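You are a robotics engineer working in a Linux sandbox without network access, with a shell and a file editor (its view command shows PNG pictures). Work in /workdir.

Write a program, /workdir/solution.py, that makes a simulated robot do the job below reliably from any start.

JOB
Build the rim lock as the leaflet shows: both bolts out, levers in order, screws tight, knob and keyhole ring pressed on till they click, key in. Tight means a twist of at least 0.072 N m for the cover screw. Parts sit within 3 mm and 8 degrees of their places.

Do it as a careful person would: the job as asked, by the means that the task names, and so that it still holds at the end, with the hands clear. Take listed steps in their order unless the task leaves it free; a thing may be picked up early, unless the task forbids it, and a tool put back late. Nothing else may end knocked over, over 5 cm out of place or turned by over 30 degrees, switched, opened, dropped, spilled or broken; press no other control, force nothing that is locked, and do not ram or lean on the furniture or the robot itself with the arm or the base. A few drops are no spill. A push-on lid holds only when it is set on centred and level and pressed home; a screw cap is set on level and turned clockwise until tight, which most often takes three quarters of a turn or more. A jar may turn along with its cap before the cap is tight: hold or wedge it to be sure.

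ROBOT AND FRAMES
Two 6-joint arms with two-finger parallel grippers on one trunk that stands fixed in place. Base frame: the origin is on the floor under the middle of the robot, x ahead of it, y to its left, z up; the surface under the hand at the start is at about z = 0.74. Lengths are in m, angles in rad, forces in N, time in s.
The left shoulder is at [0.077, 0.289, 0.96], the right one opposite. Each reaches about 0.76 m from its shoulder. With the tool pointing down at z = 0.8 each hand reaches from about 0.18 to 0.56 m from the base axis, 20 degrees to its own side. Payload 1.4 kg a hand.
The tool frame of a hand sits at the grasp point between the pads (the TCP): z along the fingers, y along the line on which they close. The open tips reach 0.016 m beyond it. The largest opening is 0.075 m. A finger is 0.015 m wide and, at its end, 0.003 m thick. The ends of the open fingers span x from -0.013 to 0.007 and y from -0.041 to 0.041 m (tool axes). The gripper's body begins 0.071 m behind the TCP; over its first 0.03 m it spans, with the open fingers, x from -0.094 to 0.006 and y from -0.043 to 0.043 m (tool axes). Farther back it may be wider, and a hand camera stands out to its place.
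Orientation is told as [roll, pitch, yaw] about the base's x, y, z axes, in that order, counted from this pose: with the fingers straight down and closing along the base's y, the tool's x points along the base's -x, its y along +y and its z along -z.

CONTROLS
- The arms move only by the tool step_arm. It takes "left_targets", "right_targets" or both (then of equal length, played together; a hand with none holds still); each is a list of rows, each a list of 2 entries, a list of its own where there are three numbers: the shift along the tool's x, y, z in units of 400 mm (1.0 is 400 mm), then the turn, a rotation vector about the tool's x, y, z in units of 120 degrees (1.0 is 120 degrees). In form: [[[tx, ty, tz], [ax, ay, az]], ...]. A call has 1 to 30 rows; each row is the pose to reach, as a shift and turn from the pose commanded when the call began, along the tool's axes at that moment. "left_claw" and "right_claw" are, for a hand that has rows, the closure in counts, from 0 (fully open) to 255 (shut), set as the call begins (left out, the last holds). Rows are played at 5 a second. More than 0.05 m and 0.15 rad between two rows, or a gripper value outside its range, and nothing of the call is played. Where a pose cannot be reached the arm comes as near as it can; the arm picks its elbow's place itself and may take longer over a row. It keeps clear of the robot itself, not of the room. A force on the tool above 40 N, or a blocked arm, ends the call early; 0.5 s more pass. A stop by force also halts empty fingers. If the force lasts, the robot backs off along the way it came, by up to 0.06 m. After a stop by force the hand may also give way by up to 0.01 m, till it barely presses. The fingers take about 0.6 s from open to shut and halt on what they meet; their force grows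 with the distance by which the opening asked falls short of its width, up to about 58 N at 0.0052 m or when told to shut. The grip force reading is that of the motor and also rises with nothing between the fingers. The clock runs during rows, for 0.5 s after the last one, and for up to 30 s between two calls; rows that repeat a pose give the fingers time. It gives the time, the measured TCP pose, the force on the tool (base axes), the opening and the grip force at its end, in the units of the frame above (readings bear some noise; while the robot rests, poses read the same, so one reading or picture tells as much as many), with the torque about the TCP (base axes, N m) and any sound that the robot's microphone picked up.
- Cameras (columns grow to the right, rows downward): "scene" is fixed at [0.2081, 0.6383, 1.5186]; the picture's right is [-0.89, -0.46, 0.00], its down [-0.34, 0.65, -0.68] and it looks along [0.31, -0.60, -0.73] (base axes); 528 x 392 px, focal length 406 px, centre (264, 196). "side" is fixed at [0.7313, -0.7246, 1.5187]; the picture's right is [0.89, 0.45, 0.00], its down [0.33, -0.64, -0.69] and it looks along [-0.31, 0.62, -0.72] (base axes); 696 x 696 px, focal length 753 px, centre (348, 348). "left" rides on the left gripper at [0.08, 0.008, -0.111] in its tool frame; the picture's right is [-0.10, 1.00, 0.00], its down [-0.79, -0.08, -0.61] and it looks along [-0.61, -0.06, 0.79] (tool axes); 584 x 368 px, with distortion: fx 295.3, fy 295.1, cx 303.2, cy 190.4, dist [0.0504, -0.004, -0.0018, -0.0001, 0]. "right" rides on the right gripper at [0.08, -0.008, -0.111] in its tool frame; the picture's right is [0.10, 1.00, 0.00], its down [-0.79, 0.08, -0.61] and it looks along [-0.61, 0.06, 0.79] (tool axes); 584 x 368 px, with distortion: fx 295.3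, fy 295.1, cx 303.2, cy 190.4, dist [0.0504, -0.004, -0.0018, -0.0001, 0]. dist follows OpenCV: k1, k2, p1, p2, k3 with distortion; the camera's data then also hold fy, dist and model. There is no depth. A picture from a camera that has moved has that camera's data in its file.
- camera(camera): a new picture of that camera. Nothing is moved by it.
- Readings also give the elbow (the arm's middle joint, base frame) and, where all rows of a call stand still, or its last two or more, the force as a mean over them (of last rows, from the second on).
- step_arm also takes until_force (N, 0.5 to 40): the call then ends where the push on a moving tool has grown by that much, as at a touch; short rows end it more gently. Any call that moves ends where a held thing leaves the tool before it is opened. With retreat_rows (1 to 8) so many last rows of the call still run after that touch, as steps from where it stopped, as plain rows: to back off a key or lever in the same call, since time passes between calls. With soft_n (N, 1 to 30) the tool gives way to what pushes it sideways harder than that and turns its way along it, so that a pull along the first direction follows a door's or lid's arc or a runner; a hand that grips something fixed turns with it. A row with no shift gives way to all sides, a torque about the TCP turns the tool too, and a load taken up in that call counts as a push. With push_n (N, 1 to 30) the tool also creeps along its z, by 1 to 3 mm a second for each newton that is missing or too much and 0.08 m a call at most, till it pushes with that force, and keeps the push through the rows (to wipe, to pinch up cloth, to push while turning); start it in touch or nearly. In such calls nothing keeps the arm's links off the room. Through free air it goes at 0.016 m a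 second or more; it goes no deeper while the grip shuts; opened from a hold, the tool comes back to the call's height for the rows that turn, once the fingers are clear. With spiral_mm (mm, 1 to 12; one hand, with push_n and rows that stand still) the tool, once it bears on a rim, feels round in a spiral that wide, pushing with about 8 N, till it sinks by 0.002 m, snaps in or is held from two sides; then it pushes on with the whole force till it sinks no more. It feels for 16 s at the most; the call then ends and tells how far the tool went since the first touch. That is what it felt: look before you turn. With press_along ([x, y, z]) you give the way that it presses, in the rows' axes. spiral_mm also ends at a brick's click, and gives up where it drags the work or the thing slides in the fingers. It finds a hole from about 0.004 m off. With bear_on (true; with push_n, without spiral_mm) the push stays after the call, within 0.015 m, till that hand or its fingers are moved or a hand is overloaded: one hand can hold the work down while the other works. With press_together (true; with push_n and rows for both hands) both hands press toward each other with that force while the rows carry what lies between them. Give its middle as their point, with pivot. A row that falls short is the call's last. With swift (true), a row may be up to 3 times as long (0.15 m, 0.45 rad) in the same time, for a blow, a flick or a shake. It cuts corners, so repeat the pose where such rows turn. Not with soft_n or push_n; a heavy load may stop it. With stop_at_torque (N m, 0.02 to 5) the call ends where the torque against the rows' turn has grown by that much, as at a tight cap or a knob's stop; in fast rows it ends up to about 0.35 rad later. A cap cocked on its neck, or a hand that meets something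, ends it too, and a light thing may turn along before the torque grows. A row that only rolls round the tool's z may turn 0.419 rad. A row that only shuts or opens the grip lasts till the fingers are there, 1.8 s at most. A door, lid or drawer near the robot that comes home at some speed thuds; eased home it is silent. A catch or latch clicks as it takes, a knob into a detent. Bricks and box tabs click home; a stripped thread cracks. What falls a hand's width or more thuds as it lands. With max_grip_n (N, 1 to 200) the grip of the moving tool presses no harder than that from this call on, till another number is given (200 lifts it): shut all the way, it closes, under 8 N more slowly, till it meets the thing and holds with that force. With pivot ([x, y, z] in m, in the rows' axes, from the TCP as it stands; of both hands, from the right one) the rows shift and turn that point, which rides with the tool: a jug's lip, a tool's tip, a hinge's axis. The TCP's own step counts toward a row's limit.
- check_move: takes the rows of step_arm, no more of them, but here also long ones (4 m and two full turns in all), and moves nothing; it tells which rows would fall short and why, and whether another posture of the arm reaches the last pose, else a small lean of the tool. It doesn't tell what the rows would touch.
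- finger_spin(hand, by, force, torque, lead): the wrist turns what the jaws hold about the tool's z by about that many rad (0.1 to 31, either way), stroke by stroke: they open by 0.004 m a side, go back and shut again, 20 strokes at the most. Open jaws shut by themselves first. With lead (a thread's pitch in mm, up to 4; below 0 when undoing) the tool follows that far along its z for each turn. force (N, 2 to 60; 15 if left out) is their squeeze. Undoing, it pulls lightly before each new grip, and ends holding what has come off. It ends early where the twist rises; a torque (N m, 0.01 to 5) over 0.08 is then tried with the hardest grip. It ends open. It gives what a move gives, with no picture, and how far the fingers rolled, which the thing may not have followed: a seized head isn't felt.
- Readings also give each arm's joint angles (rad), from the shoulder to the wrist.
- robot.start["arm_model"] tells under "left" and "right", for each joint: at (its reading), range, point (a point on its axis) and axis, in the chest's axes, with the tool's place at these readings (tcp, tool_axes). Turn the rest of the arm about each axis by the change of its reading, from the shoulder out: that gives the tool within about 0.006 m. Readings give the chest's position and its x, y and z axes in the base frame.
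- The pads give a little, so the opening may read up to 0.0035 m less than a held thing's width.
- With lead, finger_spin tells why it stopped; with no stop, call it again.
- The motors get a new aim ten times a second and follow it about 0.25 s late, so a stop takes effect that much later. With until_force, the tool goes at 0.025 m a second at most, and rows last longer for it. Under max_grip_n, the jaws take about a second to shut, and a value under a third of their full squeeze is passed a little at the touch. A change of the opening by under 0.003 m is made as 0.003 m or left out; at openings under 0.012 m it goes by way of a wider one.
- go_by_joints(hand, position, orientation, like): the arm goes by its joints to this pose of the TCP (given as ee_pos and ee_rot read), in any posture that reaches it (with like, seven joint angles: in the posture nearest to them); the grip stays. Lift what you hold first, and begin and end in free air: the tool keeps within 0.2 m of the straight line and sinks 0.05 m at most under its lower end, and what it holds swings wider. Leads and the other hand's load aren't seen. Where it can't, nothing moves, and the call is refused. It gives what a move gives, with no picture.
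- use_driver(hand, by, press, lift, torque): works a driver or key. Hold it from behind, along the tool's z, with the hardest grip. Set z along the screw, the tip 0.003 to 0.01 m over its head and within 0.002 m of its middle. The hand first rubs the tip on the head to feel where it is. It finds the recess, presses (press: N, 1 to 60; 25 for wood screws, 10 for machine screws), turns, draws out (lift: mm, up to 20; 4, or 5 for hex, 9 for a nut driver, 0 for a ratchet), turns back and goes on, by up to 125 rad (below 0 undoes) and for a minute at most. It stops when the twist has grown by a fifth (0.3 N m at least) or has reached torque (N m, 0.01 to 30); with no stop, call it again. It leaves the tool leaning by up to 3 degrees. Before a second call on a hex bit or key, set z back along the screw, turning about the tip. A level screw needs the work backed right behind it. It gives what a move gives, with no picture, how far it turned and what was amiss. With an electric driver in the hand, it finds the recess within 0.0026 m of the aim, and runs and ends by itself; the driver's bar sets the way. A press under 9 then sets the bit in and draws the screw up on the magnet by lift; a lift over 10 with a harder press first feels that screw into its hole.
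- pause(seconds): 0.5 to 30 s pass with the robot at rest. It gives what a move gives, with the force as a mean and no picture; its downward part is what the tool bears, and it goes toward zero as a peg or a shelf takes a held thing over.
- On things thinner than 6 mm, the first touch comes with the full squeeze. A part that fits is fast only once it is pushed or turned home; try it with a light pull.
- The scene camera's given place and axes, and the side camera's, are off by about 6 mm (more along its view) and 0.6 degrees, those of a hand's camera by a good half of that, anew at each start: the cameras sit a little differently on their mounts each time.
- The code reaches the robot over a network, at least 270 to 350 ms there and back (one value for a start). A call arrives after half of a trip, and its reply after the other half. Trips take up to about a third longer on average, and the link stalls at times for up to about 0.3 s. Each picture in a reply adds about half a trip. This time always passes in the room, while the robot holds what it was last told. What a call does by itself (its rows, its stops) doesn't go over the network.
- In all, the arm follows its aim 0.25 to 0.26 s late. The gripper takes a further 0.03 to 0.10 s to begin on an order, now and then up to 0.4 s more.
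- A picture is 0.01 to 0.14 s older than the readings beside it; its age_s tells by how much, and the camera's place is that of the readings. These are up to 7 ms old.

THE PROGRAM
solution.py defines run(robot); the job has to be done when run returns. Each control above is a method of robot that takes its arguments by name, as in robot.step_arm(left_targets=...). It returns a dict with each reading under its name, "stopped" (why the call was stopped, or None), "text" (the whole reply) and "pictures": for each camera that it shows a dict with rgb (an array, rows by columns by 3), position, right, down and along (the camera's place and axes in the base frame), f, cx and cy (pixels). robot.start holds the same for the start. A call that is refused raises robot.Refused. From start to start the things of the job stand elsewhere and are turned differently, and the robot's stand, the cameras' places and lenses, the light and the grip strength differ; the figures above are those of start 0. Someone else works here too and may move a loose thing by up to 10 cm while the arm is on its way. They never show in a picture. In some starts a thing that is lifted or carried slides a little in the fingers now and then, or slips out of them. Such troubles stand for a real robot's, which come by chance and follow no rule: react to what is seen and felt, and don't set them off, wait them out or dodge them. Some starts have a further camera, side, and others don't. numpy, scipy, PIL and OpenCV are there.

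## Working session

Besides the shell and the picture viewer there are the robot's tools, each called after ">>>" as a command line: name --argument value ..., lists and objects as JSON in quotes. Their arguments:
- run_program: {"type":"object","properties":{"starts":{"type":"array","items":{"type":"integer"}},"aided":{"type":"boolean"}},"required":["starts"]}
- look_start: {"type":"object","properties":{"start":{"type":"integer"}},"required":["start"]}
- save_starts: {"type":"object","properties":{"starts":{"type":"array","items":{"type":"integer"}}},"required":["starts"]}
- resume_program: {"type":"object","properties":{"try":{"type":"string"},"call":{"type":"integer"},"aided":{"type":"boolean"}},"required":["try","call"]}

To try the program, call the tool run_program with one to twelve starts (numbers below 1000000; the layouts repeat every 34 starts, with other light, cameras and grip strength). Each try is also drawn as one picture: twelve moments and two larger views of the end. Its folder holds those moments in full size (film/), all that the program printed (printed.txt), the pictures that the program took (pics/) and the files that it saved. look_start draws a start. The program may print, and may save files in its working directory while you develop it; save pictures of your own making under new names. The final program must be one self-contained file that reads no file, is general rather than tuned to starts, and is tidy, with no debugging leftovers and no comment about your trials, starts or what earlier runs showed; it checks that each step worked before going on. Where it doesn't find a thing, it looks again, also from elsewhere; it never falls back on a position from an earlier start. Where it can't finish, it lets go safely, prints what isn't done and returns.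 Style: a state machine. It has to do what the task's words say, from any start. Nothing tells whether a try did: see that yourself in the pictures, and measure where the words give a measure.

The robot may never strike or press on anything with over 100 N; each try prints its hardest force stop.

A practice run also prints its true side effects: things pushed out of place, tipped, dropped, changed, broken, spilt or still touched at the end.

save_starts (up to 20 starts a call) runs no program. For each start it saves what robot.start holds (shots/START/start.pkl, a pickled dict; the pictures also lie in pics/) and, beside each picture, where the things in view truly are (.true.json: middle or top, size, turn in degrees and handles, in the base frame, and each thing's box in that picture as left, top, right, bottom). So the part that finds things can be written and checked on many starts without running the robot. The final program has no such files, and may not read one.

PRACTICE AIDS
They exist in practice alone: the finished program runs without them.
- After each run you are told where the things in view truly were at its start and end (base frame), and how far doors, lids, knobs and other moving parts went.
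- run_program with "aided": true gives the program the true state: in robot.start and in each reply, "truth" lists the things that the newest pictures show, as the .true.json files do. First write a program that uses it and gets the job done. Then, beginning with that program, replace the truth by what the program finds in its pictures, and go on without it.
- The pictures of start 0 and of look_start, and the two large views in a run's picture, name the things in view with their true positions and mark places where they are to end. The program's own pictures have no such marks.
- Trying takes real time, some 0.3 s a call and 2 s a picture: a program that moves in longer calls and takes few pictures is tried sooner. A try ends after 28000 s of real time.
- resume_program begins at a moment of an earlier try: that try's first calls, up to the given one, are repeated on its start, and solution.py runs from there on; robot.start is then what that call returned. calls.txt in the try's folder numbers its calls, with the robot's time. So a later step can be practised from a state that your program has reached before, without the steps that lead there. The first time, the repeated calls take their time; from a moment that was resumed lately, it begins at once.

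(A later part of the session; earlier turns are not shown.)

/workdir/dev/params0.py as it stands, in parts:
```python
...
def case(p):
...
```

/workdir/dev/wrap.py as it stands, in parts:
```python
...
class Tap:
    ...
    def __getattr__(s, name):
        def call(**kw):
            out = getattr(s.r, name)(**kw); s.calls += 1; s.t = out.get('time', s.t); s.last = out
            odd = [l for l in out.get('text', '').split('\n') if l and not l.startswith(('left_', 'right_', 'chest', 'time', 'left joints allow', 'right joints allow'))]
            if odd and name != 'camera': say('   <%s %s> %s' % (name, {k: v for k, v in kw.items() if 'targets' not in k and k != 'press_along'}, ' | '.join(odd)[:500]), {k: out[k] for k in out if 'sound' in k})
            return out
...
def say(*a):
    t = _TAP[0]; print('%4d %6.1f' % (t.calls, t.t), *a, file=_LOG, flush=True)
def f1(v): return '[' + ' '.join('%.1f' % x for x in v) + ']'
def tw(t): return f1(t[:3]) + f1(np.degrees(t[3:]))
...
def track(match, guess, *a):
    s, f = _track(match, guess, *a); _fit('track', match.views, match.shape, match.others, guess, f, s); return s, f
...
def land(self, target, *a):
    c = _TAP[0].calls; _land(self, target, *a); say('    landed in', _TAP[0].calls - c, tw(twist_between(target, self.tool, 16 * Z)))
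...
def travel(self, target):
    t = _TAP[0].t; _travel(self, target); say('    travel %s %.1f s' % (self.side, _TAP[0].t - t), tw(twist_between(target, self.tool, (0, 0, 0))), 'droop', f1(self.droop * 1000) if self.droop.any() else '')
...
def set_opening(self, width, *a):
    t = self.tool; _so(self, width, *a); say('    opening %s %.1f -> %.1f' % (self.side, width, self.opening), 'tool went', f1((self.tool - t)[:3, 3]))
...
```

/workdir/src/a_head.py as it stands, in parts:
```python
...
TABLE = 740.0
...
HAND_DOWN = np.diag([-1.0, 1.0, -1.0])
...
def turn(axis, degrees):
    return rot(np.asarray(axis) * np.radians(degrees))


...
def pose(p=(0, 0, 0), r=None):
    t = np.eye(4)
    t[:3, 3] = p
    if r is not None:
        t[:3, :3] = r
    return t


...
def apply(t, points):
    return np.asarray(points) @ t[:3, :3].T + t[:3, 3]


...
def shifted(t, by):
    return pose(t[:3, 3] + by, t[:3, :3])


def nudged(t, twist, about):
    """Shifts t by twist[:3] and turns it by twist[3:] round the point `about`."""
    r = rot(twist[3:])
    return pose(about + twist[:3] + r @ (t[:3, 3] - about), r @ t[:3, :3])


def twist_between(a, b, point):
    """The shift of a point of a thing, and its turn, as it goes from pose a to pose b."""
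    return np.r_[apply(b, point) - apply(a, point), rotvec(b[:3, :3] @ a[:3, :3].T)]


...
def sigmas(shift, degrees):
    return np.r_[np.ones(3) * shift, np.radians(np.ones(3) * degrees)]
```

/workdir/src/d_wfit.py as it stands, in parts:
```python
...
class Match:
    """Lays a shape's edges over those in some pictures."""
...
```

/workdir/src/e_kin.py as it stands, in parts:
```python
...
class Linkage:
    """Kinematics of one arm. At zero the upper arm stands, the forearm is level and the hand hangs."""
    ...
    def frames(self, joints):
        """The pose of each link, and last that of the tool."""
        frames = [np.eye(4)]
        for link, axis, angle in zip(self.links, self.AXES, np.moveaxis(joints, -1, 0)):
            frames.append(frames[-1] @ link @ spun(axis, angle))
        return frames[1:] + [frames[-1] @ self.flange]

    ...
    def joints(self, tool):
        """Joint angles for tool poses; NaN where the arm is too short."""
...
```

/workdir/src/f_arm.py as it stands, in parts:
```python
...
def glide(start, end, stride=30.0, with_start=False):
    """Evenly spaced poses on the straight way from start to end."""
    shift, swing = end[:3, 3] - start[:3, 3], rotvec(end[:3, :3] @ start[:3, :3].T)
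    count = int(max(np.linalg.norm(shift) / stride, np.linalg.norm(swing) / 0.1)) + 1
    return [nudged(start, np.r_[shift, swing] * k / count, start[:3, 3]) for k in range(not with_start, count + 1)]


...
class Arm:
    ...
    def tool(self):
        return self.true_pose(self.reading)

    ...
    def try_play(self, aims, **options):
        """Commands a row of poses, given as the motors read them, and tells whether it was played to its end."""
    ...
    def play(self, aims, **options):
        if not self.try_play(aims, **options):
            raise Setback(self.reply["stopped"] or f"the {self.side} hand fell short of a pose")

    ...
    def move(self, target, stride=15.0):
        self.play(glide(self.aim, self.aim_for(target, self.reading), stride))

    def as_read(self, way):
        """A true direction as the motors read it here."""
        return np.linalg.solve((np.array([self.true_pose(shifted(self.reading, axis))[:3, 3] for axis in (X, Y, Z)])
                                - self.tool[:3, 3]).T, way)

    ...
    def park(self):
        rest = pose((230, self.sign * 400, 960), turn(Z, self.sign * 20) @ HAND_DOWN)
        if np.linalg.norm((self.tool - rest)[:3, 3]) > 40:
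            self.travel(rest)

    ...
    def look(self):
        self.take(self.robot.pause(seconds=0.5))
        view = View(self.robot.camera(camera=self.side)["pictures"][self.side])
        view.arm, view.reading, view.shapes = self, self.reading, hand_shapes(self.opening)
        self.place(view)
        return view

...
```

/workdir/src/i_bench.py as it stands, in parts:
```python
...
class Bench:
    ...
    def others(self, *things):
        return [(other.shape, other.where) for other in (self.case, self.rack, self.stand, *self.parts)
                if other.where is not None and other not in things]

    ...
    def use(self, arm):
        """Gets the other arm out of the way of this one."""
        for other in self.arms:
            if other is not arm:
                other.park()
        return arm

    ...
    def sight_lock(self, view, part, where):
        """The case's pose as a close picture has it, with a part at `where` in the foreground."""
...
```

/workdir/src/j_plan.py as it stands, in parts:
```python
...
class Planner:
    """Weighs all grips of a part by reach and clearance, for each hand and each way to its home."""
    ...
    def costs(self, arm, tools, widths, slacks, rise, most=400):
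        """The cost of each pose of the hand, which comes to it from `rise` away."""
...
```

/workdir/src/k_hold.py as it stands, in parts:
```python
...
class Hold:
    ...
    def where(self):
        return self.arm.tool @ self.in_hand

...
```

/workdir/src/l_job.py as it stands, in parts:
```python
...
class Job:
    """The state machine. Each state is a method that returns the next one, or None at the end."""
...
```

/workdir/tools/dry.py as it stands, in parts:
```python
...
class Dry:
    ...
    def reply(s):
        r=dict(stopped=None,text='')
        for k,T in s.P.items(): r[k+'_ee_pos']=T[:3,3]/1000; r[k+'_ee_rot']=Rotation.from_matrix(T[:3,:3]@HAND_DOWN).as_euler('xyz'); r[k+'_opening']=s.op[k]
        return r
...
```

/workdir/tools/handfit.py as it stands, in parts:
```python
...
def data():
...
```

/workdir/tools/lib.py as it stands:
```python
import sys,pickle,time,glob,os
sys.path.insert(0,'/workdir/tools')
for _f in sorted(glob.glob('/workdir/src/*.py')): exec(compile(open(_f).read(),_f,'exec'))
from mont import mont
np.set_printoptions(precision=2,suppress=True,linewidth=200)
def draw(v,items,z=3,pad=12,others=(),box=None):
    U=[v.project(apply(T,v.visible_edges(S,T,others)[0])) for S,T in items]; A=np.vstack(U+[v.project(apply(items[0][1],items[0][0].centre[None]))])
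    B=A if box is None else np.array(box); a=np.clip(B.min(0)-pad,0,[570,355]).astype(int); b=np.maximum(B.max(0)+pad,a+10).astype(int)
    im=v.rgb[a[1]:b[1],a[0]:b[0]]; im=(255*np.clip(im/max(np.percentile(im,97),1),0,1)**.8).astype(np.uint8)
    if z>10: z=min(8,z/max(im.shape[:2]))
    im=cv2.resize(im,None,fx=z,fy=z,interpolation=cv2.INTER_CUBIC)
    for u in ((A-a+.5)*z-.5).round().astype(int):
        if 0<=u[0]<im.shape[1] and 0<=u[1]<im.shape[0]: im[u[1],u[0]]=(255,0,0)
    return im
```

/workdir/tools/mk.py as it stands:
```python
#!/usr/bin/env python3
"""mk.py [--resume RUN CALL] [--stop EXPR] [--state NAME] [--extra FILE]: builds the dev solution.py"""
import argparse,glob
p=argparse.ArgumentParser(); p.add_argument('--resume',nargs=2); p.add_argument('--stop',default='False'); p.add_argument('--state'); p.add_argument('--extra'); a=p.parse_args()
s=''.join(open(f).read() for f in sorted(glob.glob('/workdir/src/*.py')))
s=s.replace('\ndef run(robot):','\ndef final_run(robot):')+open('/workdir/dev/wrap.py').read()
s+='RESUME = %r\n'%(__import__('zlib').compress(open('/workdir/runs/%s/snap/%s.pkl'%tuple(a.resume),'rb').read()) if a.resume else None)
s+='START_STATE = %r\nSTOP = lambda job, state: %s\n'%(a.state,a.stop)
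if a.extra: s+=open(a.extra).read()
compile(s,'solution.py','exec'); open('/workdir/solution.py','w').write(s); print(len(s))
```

```bash
cd /workdir && cut -c1-260 runs/032_start19/log.txt | grep -v "lower\|  travel\|settled" | tail -n +151 | grep -v "hop.*\] $"
```

```text
1054 2132.5    track v[23] KNOB score 0.50 moved [0.0 0.6 -0.3][0.1 0.7 -0.3]
1054 2132.5    track v[23] COVER score 0.62 moved [0.8 -1.2 0.0][0.2 0.2 0.1]
1064 2144.6      sink from [-1.4 1.8 19.7] to [0.1 -0.5 3.5] in 9 True
1064 2144.6     FEEL knob True calls 9 [0.1 -0.5 3.5][-0.3 0.1 0.0]
1064 2144.6 == press_home knob (real 901 s, cpu 12 s)
1065 2147.4 press 8 [1.2 -2.6 1.9][-0.3 0.1 0.1] [-1.9, 1.8, 5.9] 47.6 None
1066 2150.2 press 16 [2.9 -6.2 -0.6][-1.3 -0.3 0.1] [-8.7, 12.5, 14.2] 47.6 None
1067 2153.0 press 24 [3.4 -9.3 -2.1][-1.8 -0.1 0.0] [-12.7, 19.6, 20.6] 47.6 None
1068 2154.1    <step_arm {'push_n': 30}> stops so far: 1, the hardest at 40 N | stopped in row 2 (left hand): the force on the tool passed its limit at 40 N (the readings are from after the stop); the commanded pose is now the measured one {}
1068 2154.1 press 30 [0.2 -8.2 2.9][-1.4 0.8 -0.1] [2.3, -3.0, -0.5] 47.6 stopped in row 2 (left hand): the force on the tool passed its limit at 40 N (the readings are from after the stop); the commanded pose is now the measured one
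1069 2155.4    <step_arm {}> stops so far: 1, the hardest at 40 N {}
1070 2157.2    <step_arm {'max_grip_n': 200, 'left_claw': 52}> stops so far: 1, the hardest at 40 N {}
1070 2157.2     opening left 59.8 -> 59.4 tool went [1.2 -1.7 0.4]
1071 2159.2    <step_arm {}> stops so far: 1, the hardest at 40 N {}
1071 2159.2 == check knob (real 954 s, cpu 12 s)
1072 2160.5    <pause {'seconds': 0.5}> stops so far: 1, the hardest at 40 N {}
1073 2160.5    track v[24] COVER score 0.64 moved [-1.1 -1.7 0.0][-0.0 0.3 -0.3]
1073 2160.5    track v[24] KNOB score 0.50 moved [-0.0 -1.1 2.7][4.8 1.9 6.2]
1073 2160.5 == next_part knob (real 956 s, cpu 12 s)
1073 2160.5 == examine key (real 956 s, cpu 12 s)
1074 2162.5    <step_arm {}> stops so far: 1, the hardest at 40 N {}
1075 2163.6    <go_by_joints {'hand': 'left', 'position': [np.float64(0.44090851183768415), np.float64(-0.24953275521897428), np.float64(0.883808215225361)], 'orientation': [np.float64(-0.004000000000000115), np.float64(-0.9579999999999999), np.float64(-1.0423
1076 2170.4    <step_arm {}> stops so far: 1, the hardest at 40 N {}
1077 2171.7    <pause {'seconds': 0.5}> stops so far: 1, the hardest at 40 N {}
1078 2171.7    track v[25] KEY score 0.45 moved [0.7 1.2 -0.3][-0.1 0.0 0.2]
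1078 2171.7 == choose key (real 963 s, cpu 12 s)
1078 2171.7    plan left cost 6.6 width 6 at [420.2 336.1 743.6] tilt 45° handover
1078 2171.7 == pick key (real 963 s, cpu 13 s)
1079 2174.6    <step_arm {'max_grip_n': 200, 'left_claw': 187}> stops so far: 1, the hardest at 40 N {}
1079 2174.6     opening left 20.0 -> 19.6 tool went [-0.1 0.2 0.0]
1080 2179.9    <step_arm {}> stops so far: 1, the hardest at 40 N {}
1081 2181.2    <pause {'seconds': 0.5}> stops so far: 1, the hardest at 40 N {}
1082 2181.2    track v[26] KEY score 0.57 moved [8.0 -8.5 -3.2][-0.8 0.8 -2.1]
1083 2183.4    <step_arm {'max_grip_n': 200, 'left_claw': 207}> stops so far: 1, the hardest at 40 N {}
1083 2183.4     opening left 14.0 -> 14.6 tool went [0.6 0.5 1.1]
1084 2185.6    <step_arm {}> stops so far: 1, the hardest at 40 N {}
1085 2186.9    <pause {'seconds': 0.5}> stops so far: 1, the hardest at 40 N {}
1086 2186.9    track v[27] KEY score 0.47 moved [0.4 -1.8 -2.0][-0.0 -0.0 0.7]
1087 2189.3    <step_arm {}> stops so far: 1, the hardest at 40 N {}
1088 2191.1    <step_arm {}> stops so far: 1, the hardest at 40 N {}
1089 2192.9    <step_arm {}> stops so far: 1, the hardest at 40 N {}
1089 2192.9     landed in 3 [-0.3 -0.3 0.3][-0.2 -0.0 0.2]
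1090 2195.9    <step_arm {'max_grip_n': 3, 'left_claw': 255}> stops so far: 1, the hardest at 40 N {}
1090 2195.9     opening left 0.0 -> 5.6 tool went [1.6 -0.2 0.6]
1091 2197.6    <step_arm {'max_grip_n': 200, 'left_claw': 255}> stops so far: 1, the hardest at 40 N {}
1091 2197.6     opening left 0.0 -> 5.0 tool went [-0.0 -0.1 -0.1]
1092 2198.9    <pause {'seconds': 0.5}> stops so far: 1, the hardest at 40 N {}
1093 2198.9    track v[28] KEY score 0.41 moved [-0.7 -0.4 -0.1][-0.8 -0.2 -0.1]
1094 2201.7    <step_arm {}> stops so far: 1, the hardest at 40 N {}
1095 2203.0    <pause {'seconds': 0.5}> stops so far: 1, the hardest at 40 N {}
1096 2203.0    track v[29] KEY score 0.36 moved [-0.6 -0.2 -0.2][-0.9 -0.3 0.5]
1096 2203.0 == hand_over key (real 987 s, cpu 13 s)
1097 2210.0    <step_arm {}> stops so far: 1, the hardest at 40 N {}
1098 2211.3    <pause {'seconds': 0.5}> stops so far: 1, the hardest at 40 N {}
1099 2211.3    track v[30] KEY score 0.36 moved [-0.1 -0.7 0.6][0.4 -0.3 0.5]
1100 2213.7    <step_arm {'max_grip_n': 200, 'right_claw': 216}> stops so far: 1, the hardest at 40 N {}
1100 2213.7     opening right 11.6 -> 10.9 tool went [-0.5 -0.0 -0.4]
1101 2218.8    <step_arm {}> stops so far: 1, the hardest at 40 N {}
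1102 2220.2    <pause {'seconds': 0.5}> stops so far: 1, the hardest at 40 N {}
1103 2220.2    track v[31] KEY score 0.31 moved [5.4 2.6 1.8][0.5 0.8 -3.3]
1104 2222.7    <step_arm {}> stops so far: 1, the hardest at 40 N {}
1105 2224.7    <step_arm {}> stops so far: 1, the hardest at 40 N {}
1106 2226.7    <step_arm {}> stops so far: 1, the hardest at 40 N {}
1107 2228.0    <pause {'seconds': 0.5}> stops so far: 1, the hardest at 40 N {}
1108 2228.0    track v[32] KEY score 0.30 moved [-1.0 -0.4 -0.4][-0.3 0.1 1.0]
1109 2230.8    <step_arm {}> stops so far: 1, the hardest at 40 N {}
1110 2232.8    <step_arm {}> stops so far: 1, the hardest at 40 N {}
1111 2234.8    <step_arm {}> stops so far: 1, the hardest at 40 N {}
1112 2236.9    <step_arm {}> stops so far: 1, the hardest at 40 N {}
1113 2239.7    <step_arm {'max_grip_n': 3, 'right_claw': 255}> stops so far: 1, the hardest at 40 N {}
1113 2239.7     opening right 0.0 -> 5.9 tool went [0.5 0.2 0.2]
1114 2241.3    <step_arm {'max_grip_n': 200, 'right_claw': 255}> stops so far: 1, the hardest at 40 N {}
1114 2241.3     opening right 0.0 -> 5.0 tool went [0.2 0.0 0.0]
1115 2243.1    <step_arm {'max_grip_n': 200, 'left_claw': 197}> stops so far: 1, the hardest at 40 N {}
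1115 2243.1     opening left 17.0 -> 16.8 tool went [0.9 1.1 -0.6]
1116 2245.2    <step_arm {}> stops so far: 1, the hardest at 40 N {}
1117 2249.6    <step_arm {}> stops so far: 1, the hardest at 40 N {}
1118 2250.9    <pause {'seconds': 0.5}> stops so far: 1, the hardest at 40 N {}
1119 2250.9    track v[33] KEY score 0.28 moved [-0.2 1.0 -0.4][0.2 0.9 1.8]
1119 2250.9 == fit key (real 1037 s, cpu 14 s)
1120 2256.6    <step_arm {}> stops so far: 1, the hardest at 40 N {}
1121 2257.9    <pause {'seconds': 0.5}> stops so far: 1, the hardest at 40 N {}
1122 2257.9    track v[34] KEY score 0.40 moved [0.1 0.9 -0.3][1.5 0.4 -0.3]
1122 2257.9    track v[34] COVER score 0.62 moved [3.1 -0.3 -0.0][-0.0 -0.0 0.0]
1123 2260.6    <step_arm {}> stops so far: 1, the hardest at 40 N {}
1124 2261.9    <pause {'seconds': 0.5}> stops so far: 1, the hardest at 40 N {}
1125 2261.9    track v[35] KEY score 0.39 moved [0.1 0.9 -0.3][1.5 0.4 -0.4]
1125 2261.9    track v[35] COVER score 0.62 moved [2.8 0.7 0.1][0.0 -0.0 0.1]
1126 2264.6    <step_arm {}> stops so far: 1, the hardest at 40 N {}
1127 2265.8    <step_arm {}> stops so far: 1, the hardest at 40 N {}
1128 2267.0    <step_arm {}> stops so far: 1, the hardest at 40 N {}
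1129 2268.2    <step_arm {}> stops so far: 1, the hardest at 40 N {}
1130 2269.2    <step_arm {}> stops so far: 1, the hardest at 40 N {}
1130 2269.2      sink from [-0.3 -1.0 28.9] to [-0.8 -0.8 19.1] in 4 False
1131 2271.6    <step_arm {}> stops so far: 1, the hardest at 40 N {}
1131 2271.6       hop [1.0 1.0 0.0] went [1.2 0.7 0.2] at [0.7 0.0 19.3]
1132 2273.8    <step_arm {}> stops so far: 1, the hardest at 40 N {}
1132 2273.8       hop [-0.9 0.5 0.0] went [0.3 0.3 0.0] at [0.9 0.4 19.3]
1133 2276.0    <step_arm {}> stops so far: 1, the hardest at 40 N {}
1133 2276.0       hop [-1.4 0.1 0.0] went [-1.9 0.3 -0.1] at [-1.3 0.8 19.2]
1134 2278.2    <step_arm {}> stops so far: 1, the hardest at 40 N {}
1134 2278.2       hop [1.1 -0.5 0.0] went [1.3 0.4 0.0] at [0.3 1.4 19.2]
1135 2280.5    <step_arm {}> stops so far: 1, the hardest at 40 N {}
1135 2280.5       hop [-0.6 -1.4 0.0] went [-1.1 -0.2 0.1] at [-0.8 1.4 19.3]
1136 2282.7    <step_arm {}> stops so far: 1, the hardest at 40 N {}
1136 2282.7       hop [0.5 -1.4 0.0] went [1.3 -1.6 -2.7] at [0.4 -0.2 16.6]
1137 2283.7    <step_arm {}> stops so far: 1, the hardest at 40 N {}
1137 2283.7      sink from [0.4 -0.2 16.6] to [0.4 -0.2 16.5] in 1 False
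1138 2285.9    <step_arm {}> stops so far: 1, the hardest at 40 N {}
1138 2285.9       hop [-0.9 0.2 0.0] went [-1.2 -0.1 -0.2] at [-0.8 -0.2 16.3]
1139 2288.2    <step_arm {}> stops so far: 1, the hardest at 40 N {}
1139 2288.2       hop [1.3 -1.0 0.0] went [1.1 -0.4 -0.2] at [0.3 -0.6 16.1]
1140 2290.4    <step_arm {}> stops so far: 1, the hardest at 40 N {}
1140 2290.4       hop [-0.1 -1.1 0.0] went [-0.4 -1.2 -3.3] at [0.0 -2.1 12.8]
1141 2291.6    <step_arm {}> stops so far: 1, the hardest at 40 N {}
1142 2292.8    <step_arm {}> stops so far: 1, the hardest at 40 N {}
1143 2294.0    <step_arm {}> stops so far: 1, the hardest at 40 N {}
1144 2295.0    <step_arm {}> stops so far: 1, the hardest at 40 N {}
1144 2295.0      sink from [0.0 -2.1 12.8] to [0.5 -2.9 -0.9] in 4 True
1144 2295.0     FEEL key True calls 18 [0.5 -2.9 -0.9][0.0 -0.2 -0.2]
1145 2296.9    <step_arm {'max_grip_n': 200, 'right_claw': 205}> stops so far: 1, the hardest at 40 N {}
1145 2296.9     opening right 14.6 -> 15.1 tool went [-0.1 -0.4 -0.5]
1146 2299.1    <step_arm {}> stops so far: 1, the hardest at 40 N {}
1146 2299.1 == check key (real 1184 s, cpu 15 s)
1147 2300.4    <pause {'seconds': 0.5}> stops so far: 1, the hardest at 40 N {}
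1148 2300.4    track v[36] COVER score 0.69 moved [3.1 -0.5 0.0][0.0 -0.2 -0.1]
1148 2300.4    track v[36] KEY score 0.22 moved [0.5 -0.7 0.1][0.5 0.9 -1.2]
1148 2300.4 == next_part key (real 1186 s, cpu 15 s)
1148 2300.4 == finish None (real 1186 s, cpu 15 s)
1149 2306.7    <step_arm {}> stops so far: 1, the hardest at 40 N {}
```

```bash
cd /workdir && export OMP_NUM_THREADS=1 && timeout 200 python3 tools/ev.py 032_start19 12:RING 13:RING 16:RING 17:RING 17:all 5:ROSE size=500 cols=3
```

```text
(no output)
```

View /tmp/a.png

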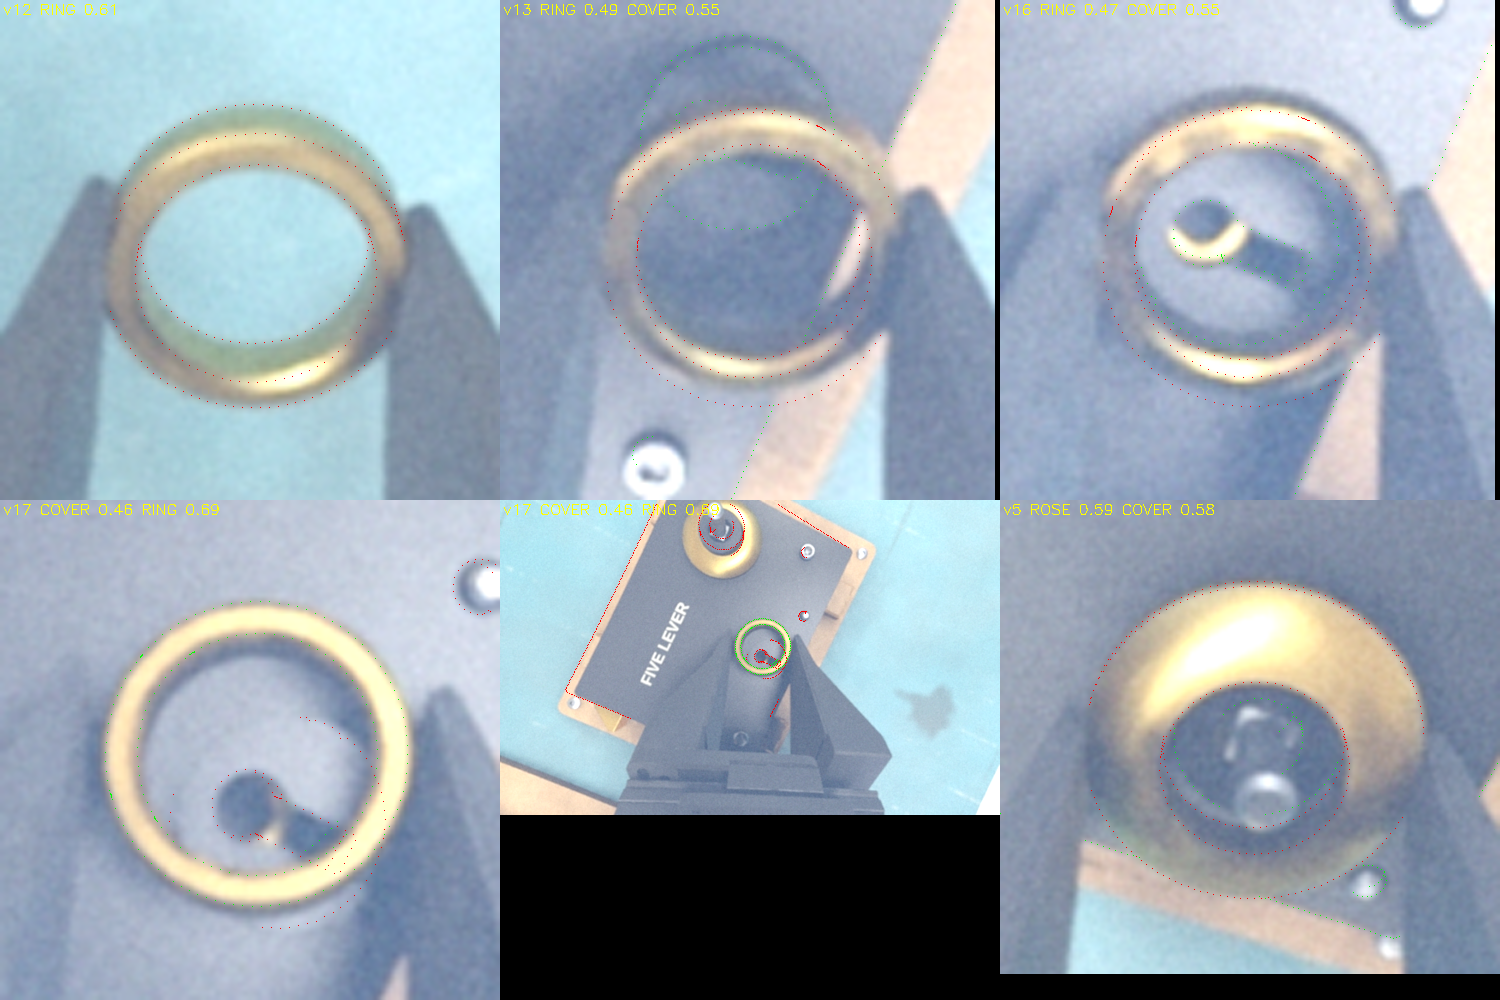

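```bash
cd /workdir && grep -ih "sound\|thud\|heard\|click\|microph" runs/*/log.txt runs/*/printed.txt | cut -c1-250 | sort | uniq | head; ls runs/032_start19/snap; sed -i "s/if l and not l.startswith(('left_', 'right_', 'chest', 'time',/if l and not l.startswith(('left_', 'right_', 'chest', 'time', 'stops so far',/" dev/wrap.py; cat > dev/x6.py <<'E'
def lever_rows(arm, point):
    q = arm.linkage.joints(arm.reading); F = arm.linkage.frames(q)
    return np.array([np.r_[np.cross(f[:3, k], point - f[:3, 3]) / 1000, f[:3, k]] for f, k in zip(F, Linkage.AXES)])
def note(arm, tag):
    r = arm.reply; W = np.r_[r[arm.side + '_wrist_force'], r[arm.side + '_ft_torque']]; tau = -lever_rows(arm, arm.reading[:3, 3]) @ W
    dq = arm.linkage.joints(arm.aim) - arm.linkage.joints(arm.reading)
    say('NOTE', tag, 'F', f1(W[:3]), 'tau', np.round(tau, 2), 'dq', f1(dq * 1000), 'open %.1f' % arm.opening); return tau, dq
def probe(self):
    b = self.bench; arm = b.use(b.arms[0]); arm.set_opening(0); data = []
    t = pose((330, -370, TABLE + 16), HAND_DOWN); arm.travel(shifted(t, 20 * Z)); arm.land(t, Z, 10); a0 = arm.aim
    for tw_ in ((0, 0, -10, 0, 0, 0), (0, 0, -20, 0, 0, 0), (0, 10, -20, 0, 0, 0), (0, -10, -20, 0, 0, 0), (8, 0, -20, 0, 0, 0), (-8, 0, -20, 0, 0, 0), (0, 0, -20, 0, 0, .05), (0, 0, -20, 0, 0, -.05), (0, 0, -30, 0, 0, 0), (0, 0, 0, 0, 0, 0)):
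        arm.play(glide(arm.aim, nudged(a0, np.array(tw_, float), a0[:3, 3]), 4.0) + [nudged(a0, np.array(tw_, float), a0[:3, 3])] * 3); data.append(note(arm, tw_))
    T, D = np.array(data).transpose(1, 0, 2); K = np.array([np.polyfit(D[:, j], T[:, j], 1)[0] for j in range(6)]); say('K', K)
    arm.move(shifted(t, 30 * Z)); K = np.where(K > 3, K, 10)
    for name, grip_z, width in (('knob', 32.3, 48.8), ('keyhole ring', 9 + 11.5, 32)):
        part = b.named[name]; home = b.case.where @ part.home; arm.set_opening(width + 10)
        z = 32.3 + 6 if name == 'knob' else 19.5
        tools = np.array([pose(apply(home, Z * z), turn(Z, yaw) @ HAND_DOWN) for yaw in range(0, 360, 15)])
        c = Planner(b, part).costs(arm, tools, np.full(24, width), 8, 30 * Z); t = tools[c.argmin()]; say(name, f1(c))
        arm.travel(shifted(t, 25 * Z)); view = arm.look(); new = b.sight_lock(view, part, home) @ part.home; t = shifted(t, (new - home)[:3, 3])
        track(Match([view], part.shape, b.others(part)), new, new, sigmas((.5, .5, 2), 1))
        arm.land(t, Z, 12); arm.set_opening(0); q0 = arm.linkage.joints(arm.aim); t0 = arm.tool; note(arm, 'start')
        rows = lever_rows(arm, apply(arm.reading, Z * 10))[:, :3] @ arm.as_read(Z); a0 = arm.aim
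        for F in (6, 12, 18, 24, 30, 35):
            a = arm.linkage.tool(q0 - rows * F / K); ok = arm.try_play(glide(arm.aim, a, 4.0) + [a] * 3); note(arm, F); say('   went', tw(twist_between(t0, arm.tool, Z * 10)), 'aim', tw(twist_between(a0, a, Z * 10)))
            if 'click' in arm.reply['text'] or not ok: say(arm.reply['text']); break
        arm.play(glide(arm.aim, a0, 6.0) + [a0]); note(arm, 'relaxed'); say('   went', tw(twist_between(t0, arm.tool, Z * 10)))
        for F in (-6, -10):
            a = arm.linkage.tool(q0 - rows * F / K); arm.try_play(glide(arm.aim, a, 4.0) + [a] * 2); note(arm, F); say('   went', tw(twist_between(t0, arm.tool, Z * 10)))
            if (arm.tool - t0)[2, 3] > 2: break
        arm.play(glide(arm.aim, shifted(a0, -4 * Z), 6.0) + [a0]); arm.set_opening(width + 8); arm.move(shifted(t, 30 * Z))
    arm.park()
Job.probe = probe
E
python3 tools/mk.py --resume 032_start19 1148 --state probe --extra dev/x6.py
```

```text
1017.pkl
1024.pkl
1026.pkl
1048.pkl
1064.pkl
1071.pkl
1073.pkl
1078.pkl
1096.pkl
1119.pkl
1146.pkl
1148.pkl
887.pkl
906.pkl
945.pkl
947.pkl
965.pkl
207965
```

>>> resume_program --try "032_start19" --call 1148

```text
start 19: the program ran to its end; ended at 2389 s after 39 calls; force stops 2, the hardest at 42 N; side effects: rim knob is still touched; picture: runs/033_start19/film.png
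truly, at the start (base frame, m): brass deadbolt middle [0.256, -0.072, 0.749], turned -103.0 degrees; red lock lever middle [0.503, -0.01, 0.755], turned -90.0 degrees; yellow lock lever middle [0.329, -0.01, 0.755], turned -90.0 degrees; green lock lever middle [0.561, -0.01, 0.755], turned -90.0 degrees; blue lock lever middle [0.445, -0.01, 0.755], turned -90.0 degrees; white lock lever middle [0.387, -0.01, 0.755], turned -90.0 degrees; bevelled brass bolt middle [0.282, -0.308, 0.748], turned 62.0 degrees; latch spring middle [0.506, -0.315, 0.746], turned -176.0 degrees; brass follower middle [0.418, -0.314, 0.75], turned -8.0 degrees; black lock cover middle [0.531, -0.458, 0.761], turned -100.0 degrees; square spindle middle [0.519, 0.116, 0.771], turned -110.0 degrees; brass knob rose middle [0.537, -0.197, 0.744], turned -6.0 degrees; long bit key middle [0.413, 0.337, 0.743], turned -133.0 degrees; cover screw middle [0.586, -0.117, 0.744], turned 99.0 degrees; cover screw middle [0.45, 0.132, 0.744], turned -146.0 degrees; white china knob middle [0.637, 0.118, 0.764], turned 24.0 degrees
truly, at the end (base frame, m): brass deadbolt middle [0.404, -0.17, 0.761], turned -90.0 degrees; bevelled brass bolt middle [0.453, -0.184, 0.76], turned -90.0 degrees; black lock cover middle [0.416, -0.2, 0.778], turned -90.0 degrees; square spindle middle [0.433, -0.244, 0.779], turned -87.0 degrees; brass knob rose middle [0.433, -0.245, 0.778], turned 9.0 degrees; long bit key middle [0.377, -0.192, 0.795], turned -89.0 degrees; cover screw middle [0.386, -0.261, 0.769], turned -139.0 degrees; white china knob middle [0.432, -0.245, 0.81], turned -21.0 degrees; brass keyhole ring middle [0.379, -0.193, 0.779], turned -29.0 degrees; rim lock body middle [0.416,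 -0.201, 0.762], turned -90.0 degrees; cover rest middle [0.483, -0.457, 0.747], turned -105.0 degrees; ribbed rest middle [0.445, -0.01, 0.747], turned -90.0 degrees; leaflet middle [0.764, -0.207, 0.873], turned -94.0 degrees; cross screwdriver middle [0.511, -0.588, 0.755], turned -7.0 degrees; screw holder middle [0.523, 0.132, 0.749], turned -110.0 degrees
EXC probe None Setback('stopped in row 3 (right hand): the held thing left the tool; the commanded pose is now the measured one')
calls 1187 sim 2389 real 164 fitted 17
```

```bash
cd /workdir; cut -c1-250 runs/033_start19/log.txt | grep -v "lower\|  travel\|settled\| hop" | head -150
```

```text
1148    0.0 == probe None (real 0 s, cpu 2 s)
1149 2303.1     opening right 0.0 -> 0.0 tool went [-0.1 -0.4 0.2]
1155 2319.5     landed in 5 [-0.2 -0.6 1.1][-0.0 -0.1 0.0]
1156 2321.5 NOTE (0, 0, -10, 0, 0, 0) F [-1.6 1.0 10.7] tau [-0.17  2.43  0.56 -0.85 -0.03  0.02] dq [-2.5 34.2 6.4 -37.0 -0.7 -1.8] open 0.0
1157 2323.6 NOTE (0, 0, -20, 0, 0, 0) F [-2.6 1.3 18.2] tau [-0.14  4.16  1.02 -1.43  0.03  0.07] dq [-2.5 59.1 18.7 -81.2 -0.1 -2.1] open 0.0
1158 2325.6 NOTE (0, 10, -20, 0, 0, 0) F [-0.3 -2.3 17.7] tau [ 0.61  4.58  2.17 -0.75  0.62 -0.14] dq [8.1 55.5 24.9 -82.2 28.3 -11.5] open 0.0
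1159 2328.2 NOTE (0, -10, -20, 0, 0, 0) F [-1.0 2.8 18.1] tau [-0.68  4.37  1.48 -1.2  -0.29  0.11] dq [-15.1 56.6 20.9 -93.2 -25.3 10.9] open 0.0
1160 2330.4 NOTE (8, 0, -20, 0, 0, 0) F [-2.0 0.1 16.6] tau [ 0.12  3.87  1.06 -1.33  0.21  0.01] dq [5.1 54.8 17.1 -104.7 -3.7 -7.0] open 0.0
1161 2332.8 NOTE (-8, 0, -20, 0, 0, 0) F [1.5 0.9 19.1] tau [-0.35  4.98  2.7  -0.65 -0.02  0.02] dq [-5.0 55.9 32.2 -73.7 -2.2 5.7] open 0.0
1162 2334.9 NOTE (0, 0, -20, 0, 0, 0.05) F [-0.5 0.5 18.1] tau [-0.04  4.56  1.93 -0.92  0.13  0.08] dq [1.4 59.1 19.6 -82.4 -0.4 9.3] open 0.0
1163 2336.5 NOTE (0, 0, -20, 0, 0, -0.05) F [-0.6 1.4 18.5] tau [-0.38  4.62  1.84 -1.04 -0.03 -0.01] dq [-6.1 54.4 25.7 -90.6 5.2 -5.1] open 0.0
1164 2338.5 NOTE (0, 0, -30, 0, 0, 0) F [-1.8 1.0 24.3] tau [-0.09  5.91  2.06 -1.56  0.06  0.08] dq [-1.6 81.8 33.3 -130.2 3.7 13.4] open 0.0
1165 2341.5 NOTE (0, 0, 0, 0, 0, 0) F [1.5 -0.1 3.8] tau [-0.06  1.21  1.02  0.11 -0.    0.01] dq [-1.6 -1.4 13.0 -16.9 1.0 4.7] open 0.0
1165 2341.5 K [51.38067652 59.01689282 71.9422259  12.71271542 15.86126721  6.49883788]
1167 2344.9     opening right 58.8 -> 58.5 tool went [0.8 0.0 0.5]
1167 2344.9 knob [0.2 0.2 0.2 0.2 0.2 0.2 0.2 0.2 0.4 inf inf inf inf inf inf inf inf 0.5 0.2 0.2 0.2 0.2 0.2 0.2]
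1171 2355.3    track v[0] COVER score 0.52 moved [2.6 0.3 -0.7][-0.4 -0.0 0.2]
1171 2355.3    track v[0] KNOB score 0.51 moved [-0.1 0.1 3.4][0.1 -0.1 0.0]
1173 2359.7     landed in 2 [0.8 -0.4 0.3][0.0 0.0 0.1]
1174 2361.5     opening right 0.0 -> 47.6 tool went [-0.5 0.1 -0.1]
1174 2361.5 NOTE start F [-0.6 1.1 1.7] tau [-0.47  0.56  0.24 -0.1  -0.16  0.01] dq [-0.2 0.8 3.8 -3.1 -2.3 -0.5] open 47.6
1175 2364.1 NOTE 6 F [-0.9 0.0 8.3] tau [-0.06  2.85  1.41 -0.34  0.27  0.04] dq [-0.2 35.7 20.6 -9.4 14.1 -3.8] open 47.6
1175 2364.1    went [-0.2 0.0 -0.8][-0.0 0.1 0.2] aim [-11.1 0.2 -17.2][0.2 2.9 -0.0]
1176 2366.8 NOTE 12 F [0.0 0.2 15.7] tau [-0.1   5.64  3.28 -0.23  0.57 -0.01] dq [-3.6 68.7 39.4 -16.5 36.3 0.3] open 47.6
1176 2366.8    went [-0.4 0.4 -1.6][-0.3 0.2 0.2] aim [-22.9 0.1 -33.6][0.5 5.7 -0.1]
1177 2369.2    <step_arm {}> heard: snap {}
1177 2369.2 NOTE 18 F [1.1 1.4 22.2] tau [-0.49  8.11  5.04 -0.07  0.68 -0.05] dq [-6.0 99.0 57.4 -23.6 56.6 3.6] open 47.6
1177 2369.2    went [-1.4 0.5 -3.6][-0.6 0.4 0.2] aim [-35.6 -0.1 -49.3][0.7 8.6 -0.2]
1178 2371.6 NOTE 24 F [0.7 2.6 27.6] tau [-0.93 10.02  6.04 -0.22  0.73  0.02] dq [-6.3 123.9 74.6 -35.7 76.1 2.9] open 47.6
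1178 2371.6    went [-4.2 -0.6 -7.7][-1.0 1.3 0.3] aim [-49.0 -0.6 -64.2][0.9 11.5 -0.3]
1179 2374.0 NOTE 30 F [-1.6 2.0 33.9] tau [-0.83 11.95  6.46 -0.89  1.01  0.14] dq [-8.1 155.2 92.3 -42.4 96.7 2.7] open 47.6
1179 2374.0    went [-4.8 -0.7 -9.4][-1.3 1.6 0.4] aim [-63.0 -1.2 -78.3][1.1 14.3 -0.5]
1180 2375.9    <step_arm {}> stopped in row 6 (right hand): the force on the tool passed its limit at 42 N (the readings are from after the stop); the commanded pose is now the measured one {}
1180 2375.9 NOTE 35 F [0.8 0.2 1.9] tau [-0.02  0.78  0.67  0.15  0.13 -0.02] dq [0.0 0.0 0.0 0.0 0.0 0.0] open 47.6
1180 2375.9    went [-0.9 0.2 -1.5][-1.8 0.3 0.8] aim [-75.3 -1.8 -89.4][1.3 16.7 -0.7]
1180 2375.9 time: 2375.9
left_ee_pos: [0.2237, 0.3975, 0.9589]
left_ee_rot: [0.006, 0.04, 0.333]
left_wrist_force: [0.6, 0.5, 0.8]
left_ft_torque: [-0.01, 0.03, -0.05]
left_opening: 0.0168
left_finger_force: 0.0
left_joint angles: [-0.49, -0.106, 0.0, 2.019, 1.269, 1.583, -0.157]
left_elbow: [0.0529, 0.2959, 1.222]
right_ee_pos: [0.4338, -0.2439, 0.8201]
right_ee_rot: [0.028, 0.042, 1.592]
right_wrist_force: [0.8, 0.2, 1.9]
right_ft_torque: [-0.03, 0.0, -0.01]
right_opening: 0.0476
right_finger_force: 55.2
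right_joint angles: [0.278, 0.613, 0.0, 1.682, 0.885, 1.604, -1.312]
right_elbow: [0.2249, -0.253, 1.176]
right joints allow a turn about the tool's z of: [3.491, -0.698]
chest position: [-0.0, 0.0001, 0.9601]
chest axes: [[1.0, 0.0, 0.0], [0.0, 1.0, 0.0], [0.0, 0.0, 1.0]]
stops so far: 2, the hardest at 42 N
stopped in row 6 (right hand): the force on the tool passed its limit at 42 N (the readings are from after the stop); the commanded pose is now the measured one
1181 2377.1 NOTE relaxed F [-0.5 0.6 4.1] tau [-0.24  1.38  0.69 -0.19  0.02  0.04] dq [-3.8 -5.4 6.0 -5.5 2.3 -0.7] open 47.6
1181 2377.1    went [-0.6 0.4 -1.5][-0.3 0.3 0.2]
1182 2379.5 NOTE -6 F [-0.4 0.9 -2.1] tau [-0.37 -0.77 -0.49 -0.   -0.24  0.01] dq [1.2 -33.2 -12.3 -0.1 -19.9 -2.5] open 47.6
1182 2379.5    went [0.1 -0.5 1.3][0.1 0.0 -0.0]
1183 2381.5 NOTE -10 F [-0.3 1.4 -2.1] tau [-0.51 -0.82 -0.51 -0.04 -0.37  0.04] dq [1.8 -33.9 -19.4 -10.5 -30.8 1.4] open 47.6
1183 2381.5    went [1.0 -0.4 11.0][0.2 -0.7 -0.3]
1185 2385.6     opening right 56.8 -> 56.6 tool went [-2.7 0.0 -5.1]
1187 2388.7    <step_arm {'max_grip_n': 200, 'right_claw': 112}> stopped in row 3 (right hand): the held thing left the tool; the commanded pose is now the measured one {}
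1187 2388.7 Traceback (most recent call last):
  File "solution.py", line 2197, in run
    state = job.step(state) if hasattr(job, 'step') else state()
                                                         ~~~~~^^
  File "solution.py", line 2222, in probe
    part = b.named[name]; home = b.case.where @ part.home; arm.set_opening(width + 10)
                                                           ~~~~~~~~~~~~~~~^^^^^^^^^^^^
  File "solution.py", line 2157, in set_opening
    t = self.tool; _so(self, width, *a); say('    opening %s %.1f -> %.1f' % (self.side, width, self.opening), 'tool went', f1((self.tool - t)[:3, 3]))
                   ~~~^^^^^^^^^^^^^^^^^
  File "solution.py", line 1075, in set_opening
    self.play([self.aim] * (4 if force > 8 else 8), max_grip_n=force, **{f"{self.side}_claw": claw})
    ~~~~~~~~~^^^^^^^^^^^^^^^^^^^^^^^^^^^^^^^^^^^^^^^^^^^^^^^^^^^^^^^^^^^^^^^^^^^^^^^^^^^^^^^^^^^^^^^
  File "solution.py", line 966, in play
    raise Setback(self.reply["stopped"] or f"the {self.side} hand fell short of a pose")
<run_path>.Setback: stopped in row 3 (right hand): the held thing left the tool; the commanded pose is now the measured one
```

```bash
cd /workdir && grep -n "screw_down" runs/028_start19/log.txt | head; awk '/== screw_down second/{f=1} f' runs/028_start19/log.txt | cut -c1-200 | grep -v "lower\| hop" | head -32; awk '$1>=700 && $1<=712' runs/028_start19/calls.txt;  for r in 016_start19 016_start7 016_start0 016_start16 018_start19 027_start19 028_start19; do grep -A3 "== check" runs/$r/log.txt | grep track | grep -v "CASE\|COVER.*XX" | cut -c13-110; done
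```

```text
41: 683 1316.7 == screw_down second screw (real 85 s, cpu 6 s)
 683 1316.7 == screw_down second screw (real 85 s, cpu 6 s)
 684 1323.2     travel left 6.5 s [1.0 -0.1 0.4][0.2 -0.1 -0.1] droop 
 685 1324.9     opening right 19.0 -> 18.5 tool went [-0.6 -0.1 0.4]
 687 1335.5     travel right 10.6 s [1.3 -0.7 0.2][0.2 -0.2 -0.3] droop 
 689 1336.8    track v[7] COVER score 0.59 moved [2.2 1.4 -0.3][0.0 -0.6 0.1]
 689 1336.8    track v[7] SCREW score 0.32 moved [-0.3 -0.1 -0.6][0.1 -1.1 0.0]
 690 1339.5     settled in 1 [0.5 -0.2 0.5][0.2 -0.1 0.1]
 691 1341.1     landed in 2 [0.5 -0.3 0.1][0.2 -0.1 -0.0]
 692 1343.1     opening right 6.5 -> 7.8 tool went [-0.5 -0.1 -0.8]
 695 1353.0     opening right 19.0 -> 18.8 tool went [-0.2 -0.3 -0.1]
 698 1359.4     opening right 6.5 -> 8.1 tool went [0.2 0.0 -0.3]
 701 1369.6     opening right 19.0 -> 19.0 tool went [0.0 0.0 0.0]
 704 1376.0     opening right 6.5 -> 7.8 tool went [-0.2 -0.0 -0.6]
 707 1385.7     opening right 19.0 -> 18.8 tool went [0.1 0.3 0.1]
 710 1392.1     opening right 6.5 -> 8.1 tool went [-0.0 0.1 -0.3]
 713 1401.8     opening right 19.0 -> 19.3 tool went [-0.0 -0.0 0.2]
 716 1408.2     opening right 6.5 -> 7.8 tool went [0.3 0.3 0.1]
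 719 1417.9     opening right 19.0 -> 18.8 tool went [-0.4 -0.0 0.3]
 722 1424.3     opening right 6.5 -> 8.1 tool went [0.3 0.3 0.2]
 725 1434.0     opening right 19.0 -> 19.3 tool went [-0.7 -0.3 0.3]
 728 1440.4     opening right 6.5 -> 7.6 tool went [-0.5 -0.6 -0.0]
 731 1450.3     opening right 19.0 -> 19.6 tool went [0.7 0.1 0.3]
 734 1456.9     opening right 6.5 -> 7.8 tool went [-0.4 -0.5 -1.3]
 737 1466.6     opening right 19.0 -> 18.8 tool went [0.8 0.2 1.0]
 741 1474.1     opening right 19.0 -> 18.8 tool went [-0.3 0.1 0.5]
 742 1475.9     travel right 1.8 s [0.3 0.3 1.1][0.0 -0.2 0.1] droop 
 744 1477.2    track v[8] COVER score 0.59 moved [2.3 0.9 -0.1][0.0 -0.4 0.2]
 744 1477.2    track v[8] SCREW score 0.43 moved [0.3 -0.2 -1.1][0.7 1.1 0.0]
 745 1479.8     settled in 1 [-0.6 0.2 0.7][0.1 -0.2 0.1]
 746 1481.5     landed in 2 [-0.2 -0.2 -0.1][-0.0 -0.1 0.1]
 747 1483.3     opening right 6.5 -> 8.1 tool went [0.3 0.2 -0.8]
 750 1493.1     opening right 19.0 -> 19.6 tool went [1.2 -0.1 1.0]
700 1367.8 s step_arm
701 1369.6 s step_arm
702 1373.0 s step_arm
703 1374.2 s step_arm
704 1376.0 s step_arm
705 1380.0 s step_arm
706 1383.9 s step_arm
707 1385.7 s step_arm
708 1389.1 s step_arm
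709 1390.3 s step_arm
710 1392.1 s step_arm
711 1396.2 s step_arm
712 1400.0 s step_arm
   track v[6] DEADBOLT score 0.68 moved [0.1 -0.5 -0.2][0.1 -1.1 -0.0]
   track v[13] LEVER score 0.64 moved [-0.9 -0.5 -0.1][0.3 0.7 0.9]
   track v[20] LEVER score 0.60 moved [-0.7 -0.5 0.2][0.2 0.4 0.6]
   track v[27] LEVER score 0.41 moved [-0.1 0.2 0.2][0.5 -0.1 2.5]
   track v[34] LEVER score 0.61 moved [-0.2 -0.4 0.2][0.3 0.2 -0.0]
   track v[41] LEVER score 0.63 moved [0.4 -0.0 0.2][0.1 0.2 0.1]
   track v[48] LATCH score 0.79 moved [-0.2 0.8 -0.1][-0.4 -0.0 -0.1]
   track v[57] FOLLOWER score 0.57 moved [-0.5 -0.0 0.0][-0.2 -0.9 0.8]
   track v[8] DEADBOLT score 0.60 moved [0.1 -0.9 0.2][-0.2 -1.2 -0.0]
   track v[6] DEADBOLT score 0.71 moved [-0.7 -2.0 -1.0][0.3 0.0 0.1]
   track v[6] SPRING score 0.23 moved [-0.5 0.3 -0.1][0.0 0.0 1.0]
   track v[13] COVER score 0.50 moved [0.7 0.3 -0.6][-0.0 -0.1 0.2]
   track v[17] COVER score 0.47 moved [1.0 -0.1 -0.8][0.2 -0.1 0.4]
   track v[17] SPINDLE score 0.36 moved [-0.0 0.0 0.3][-0.3 0.4 0.1]
```

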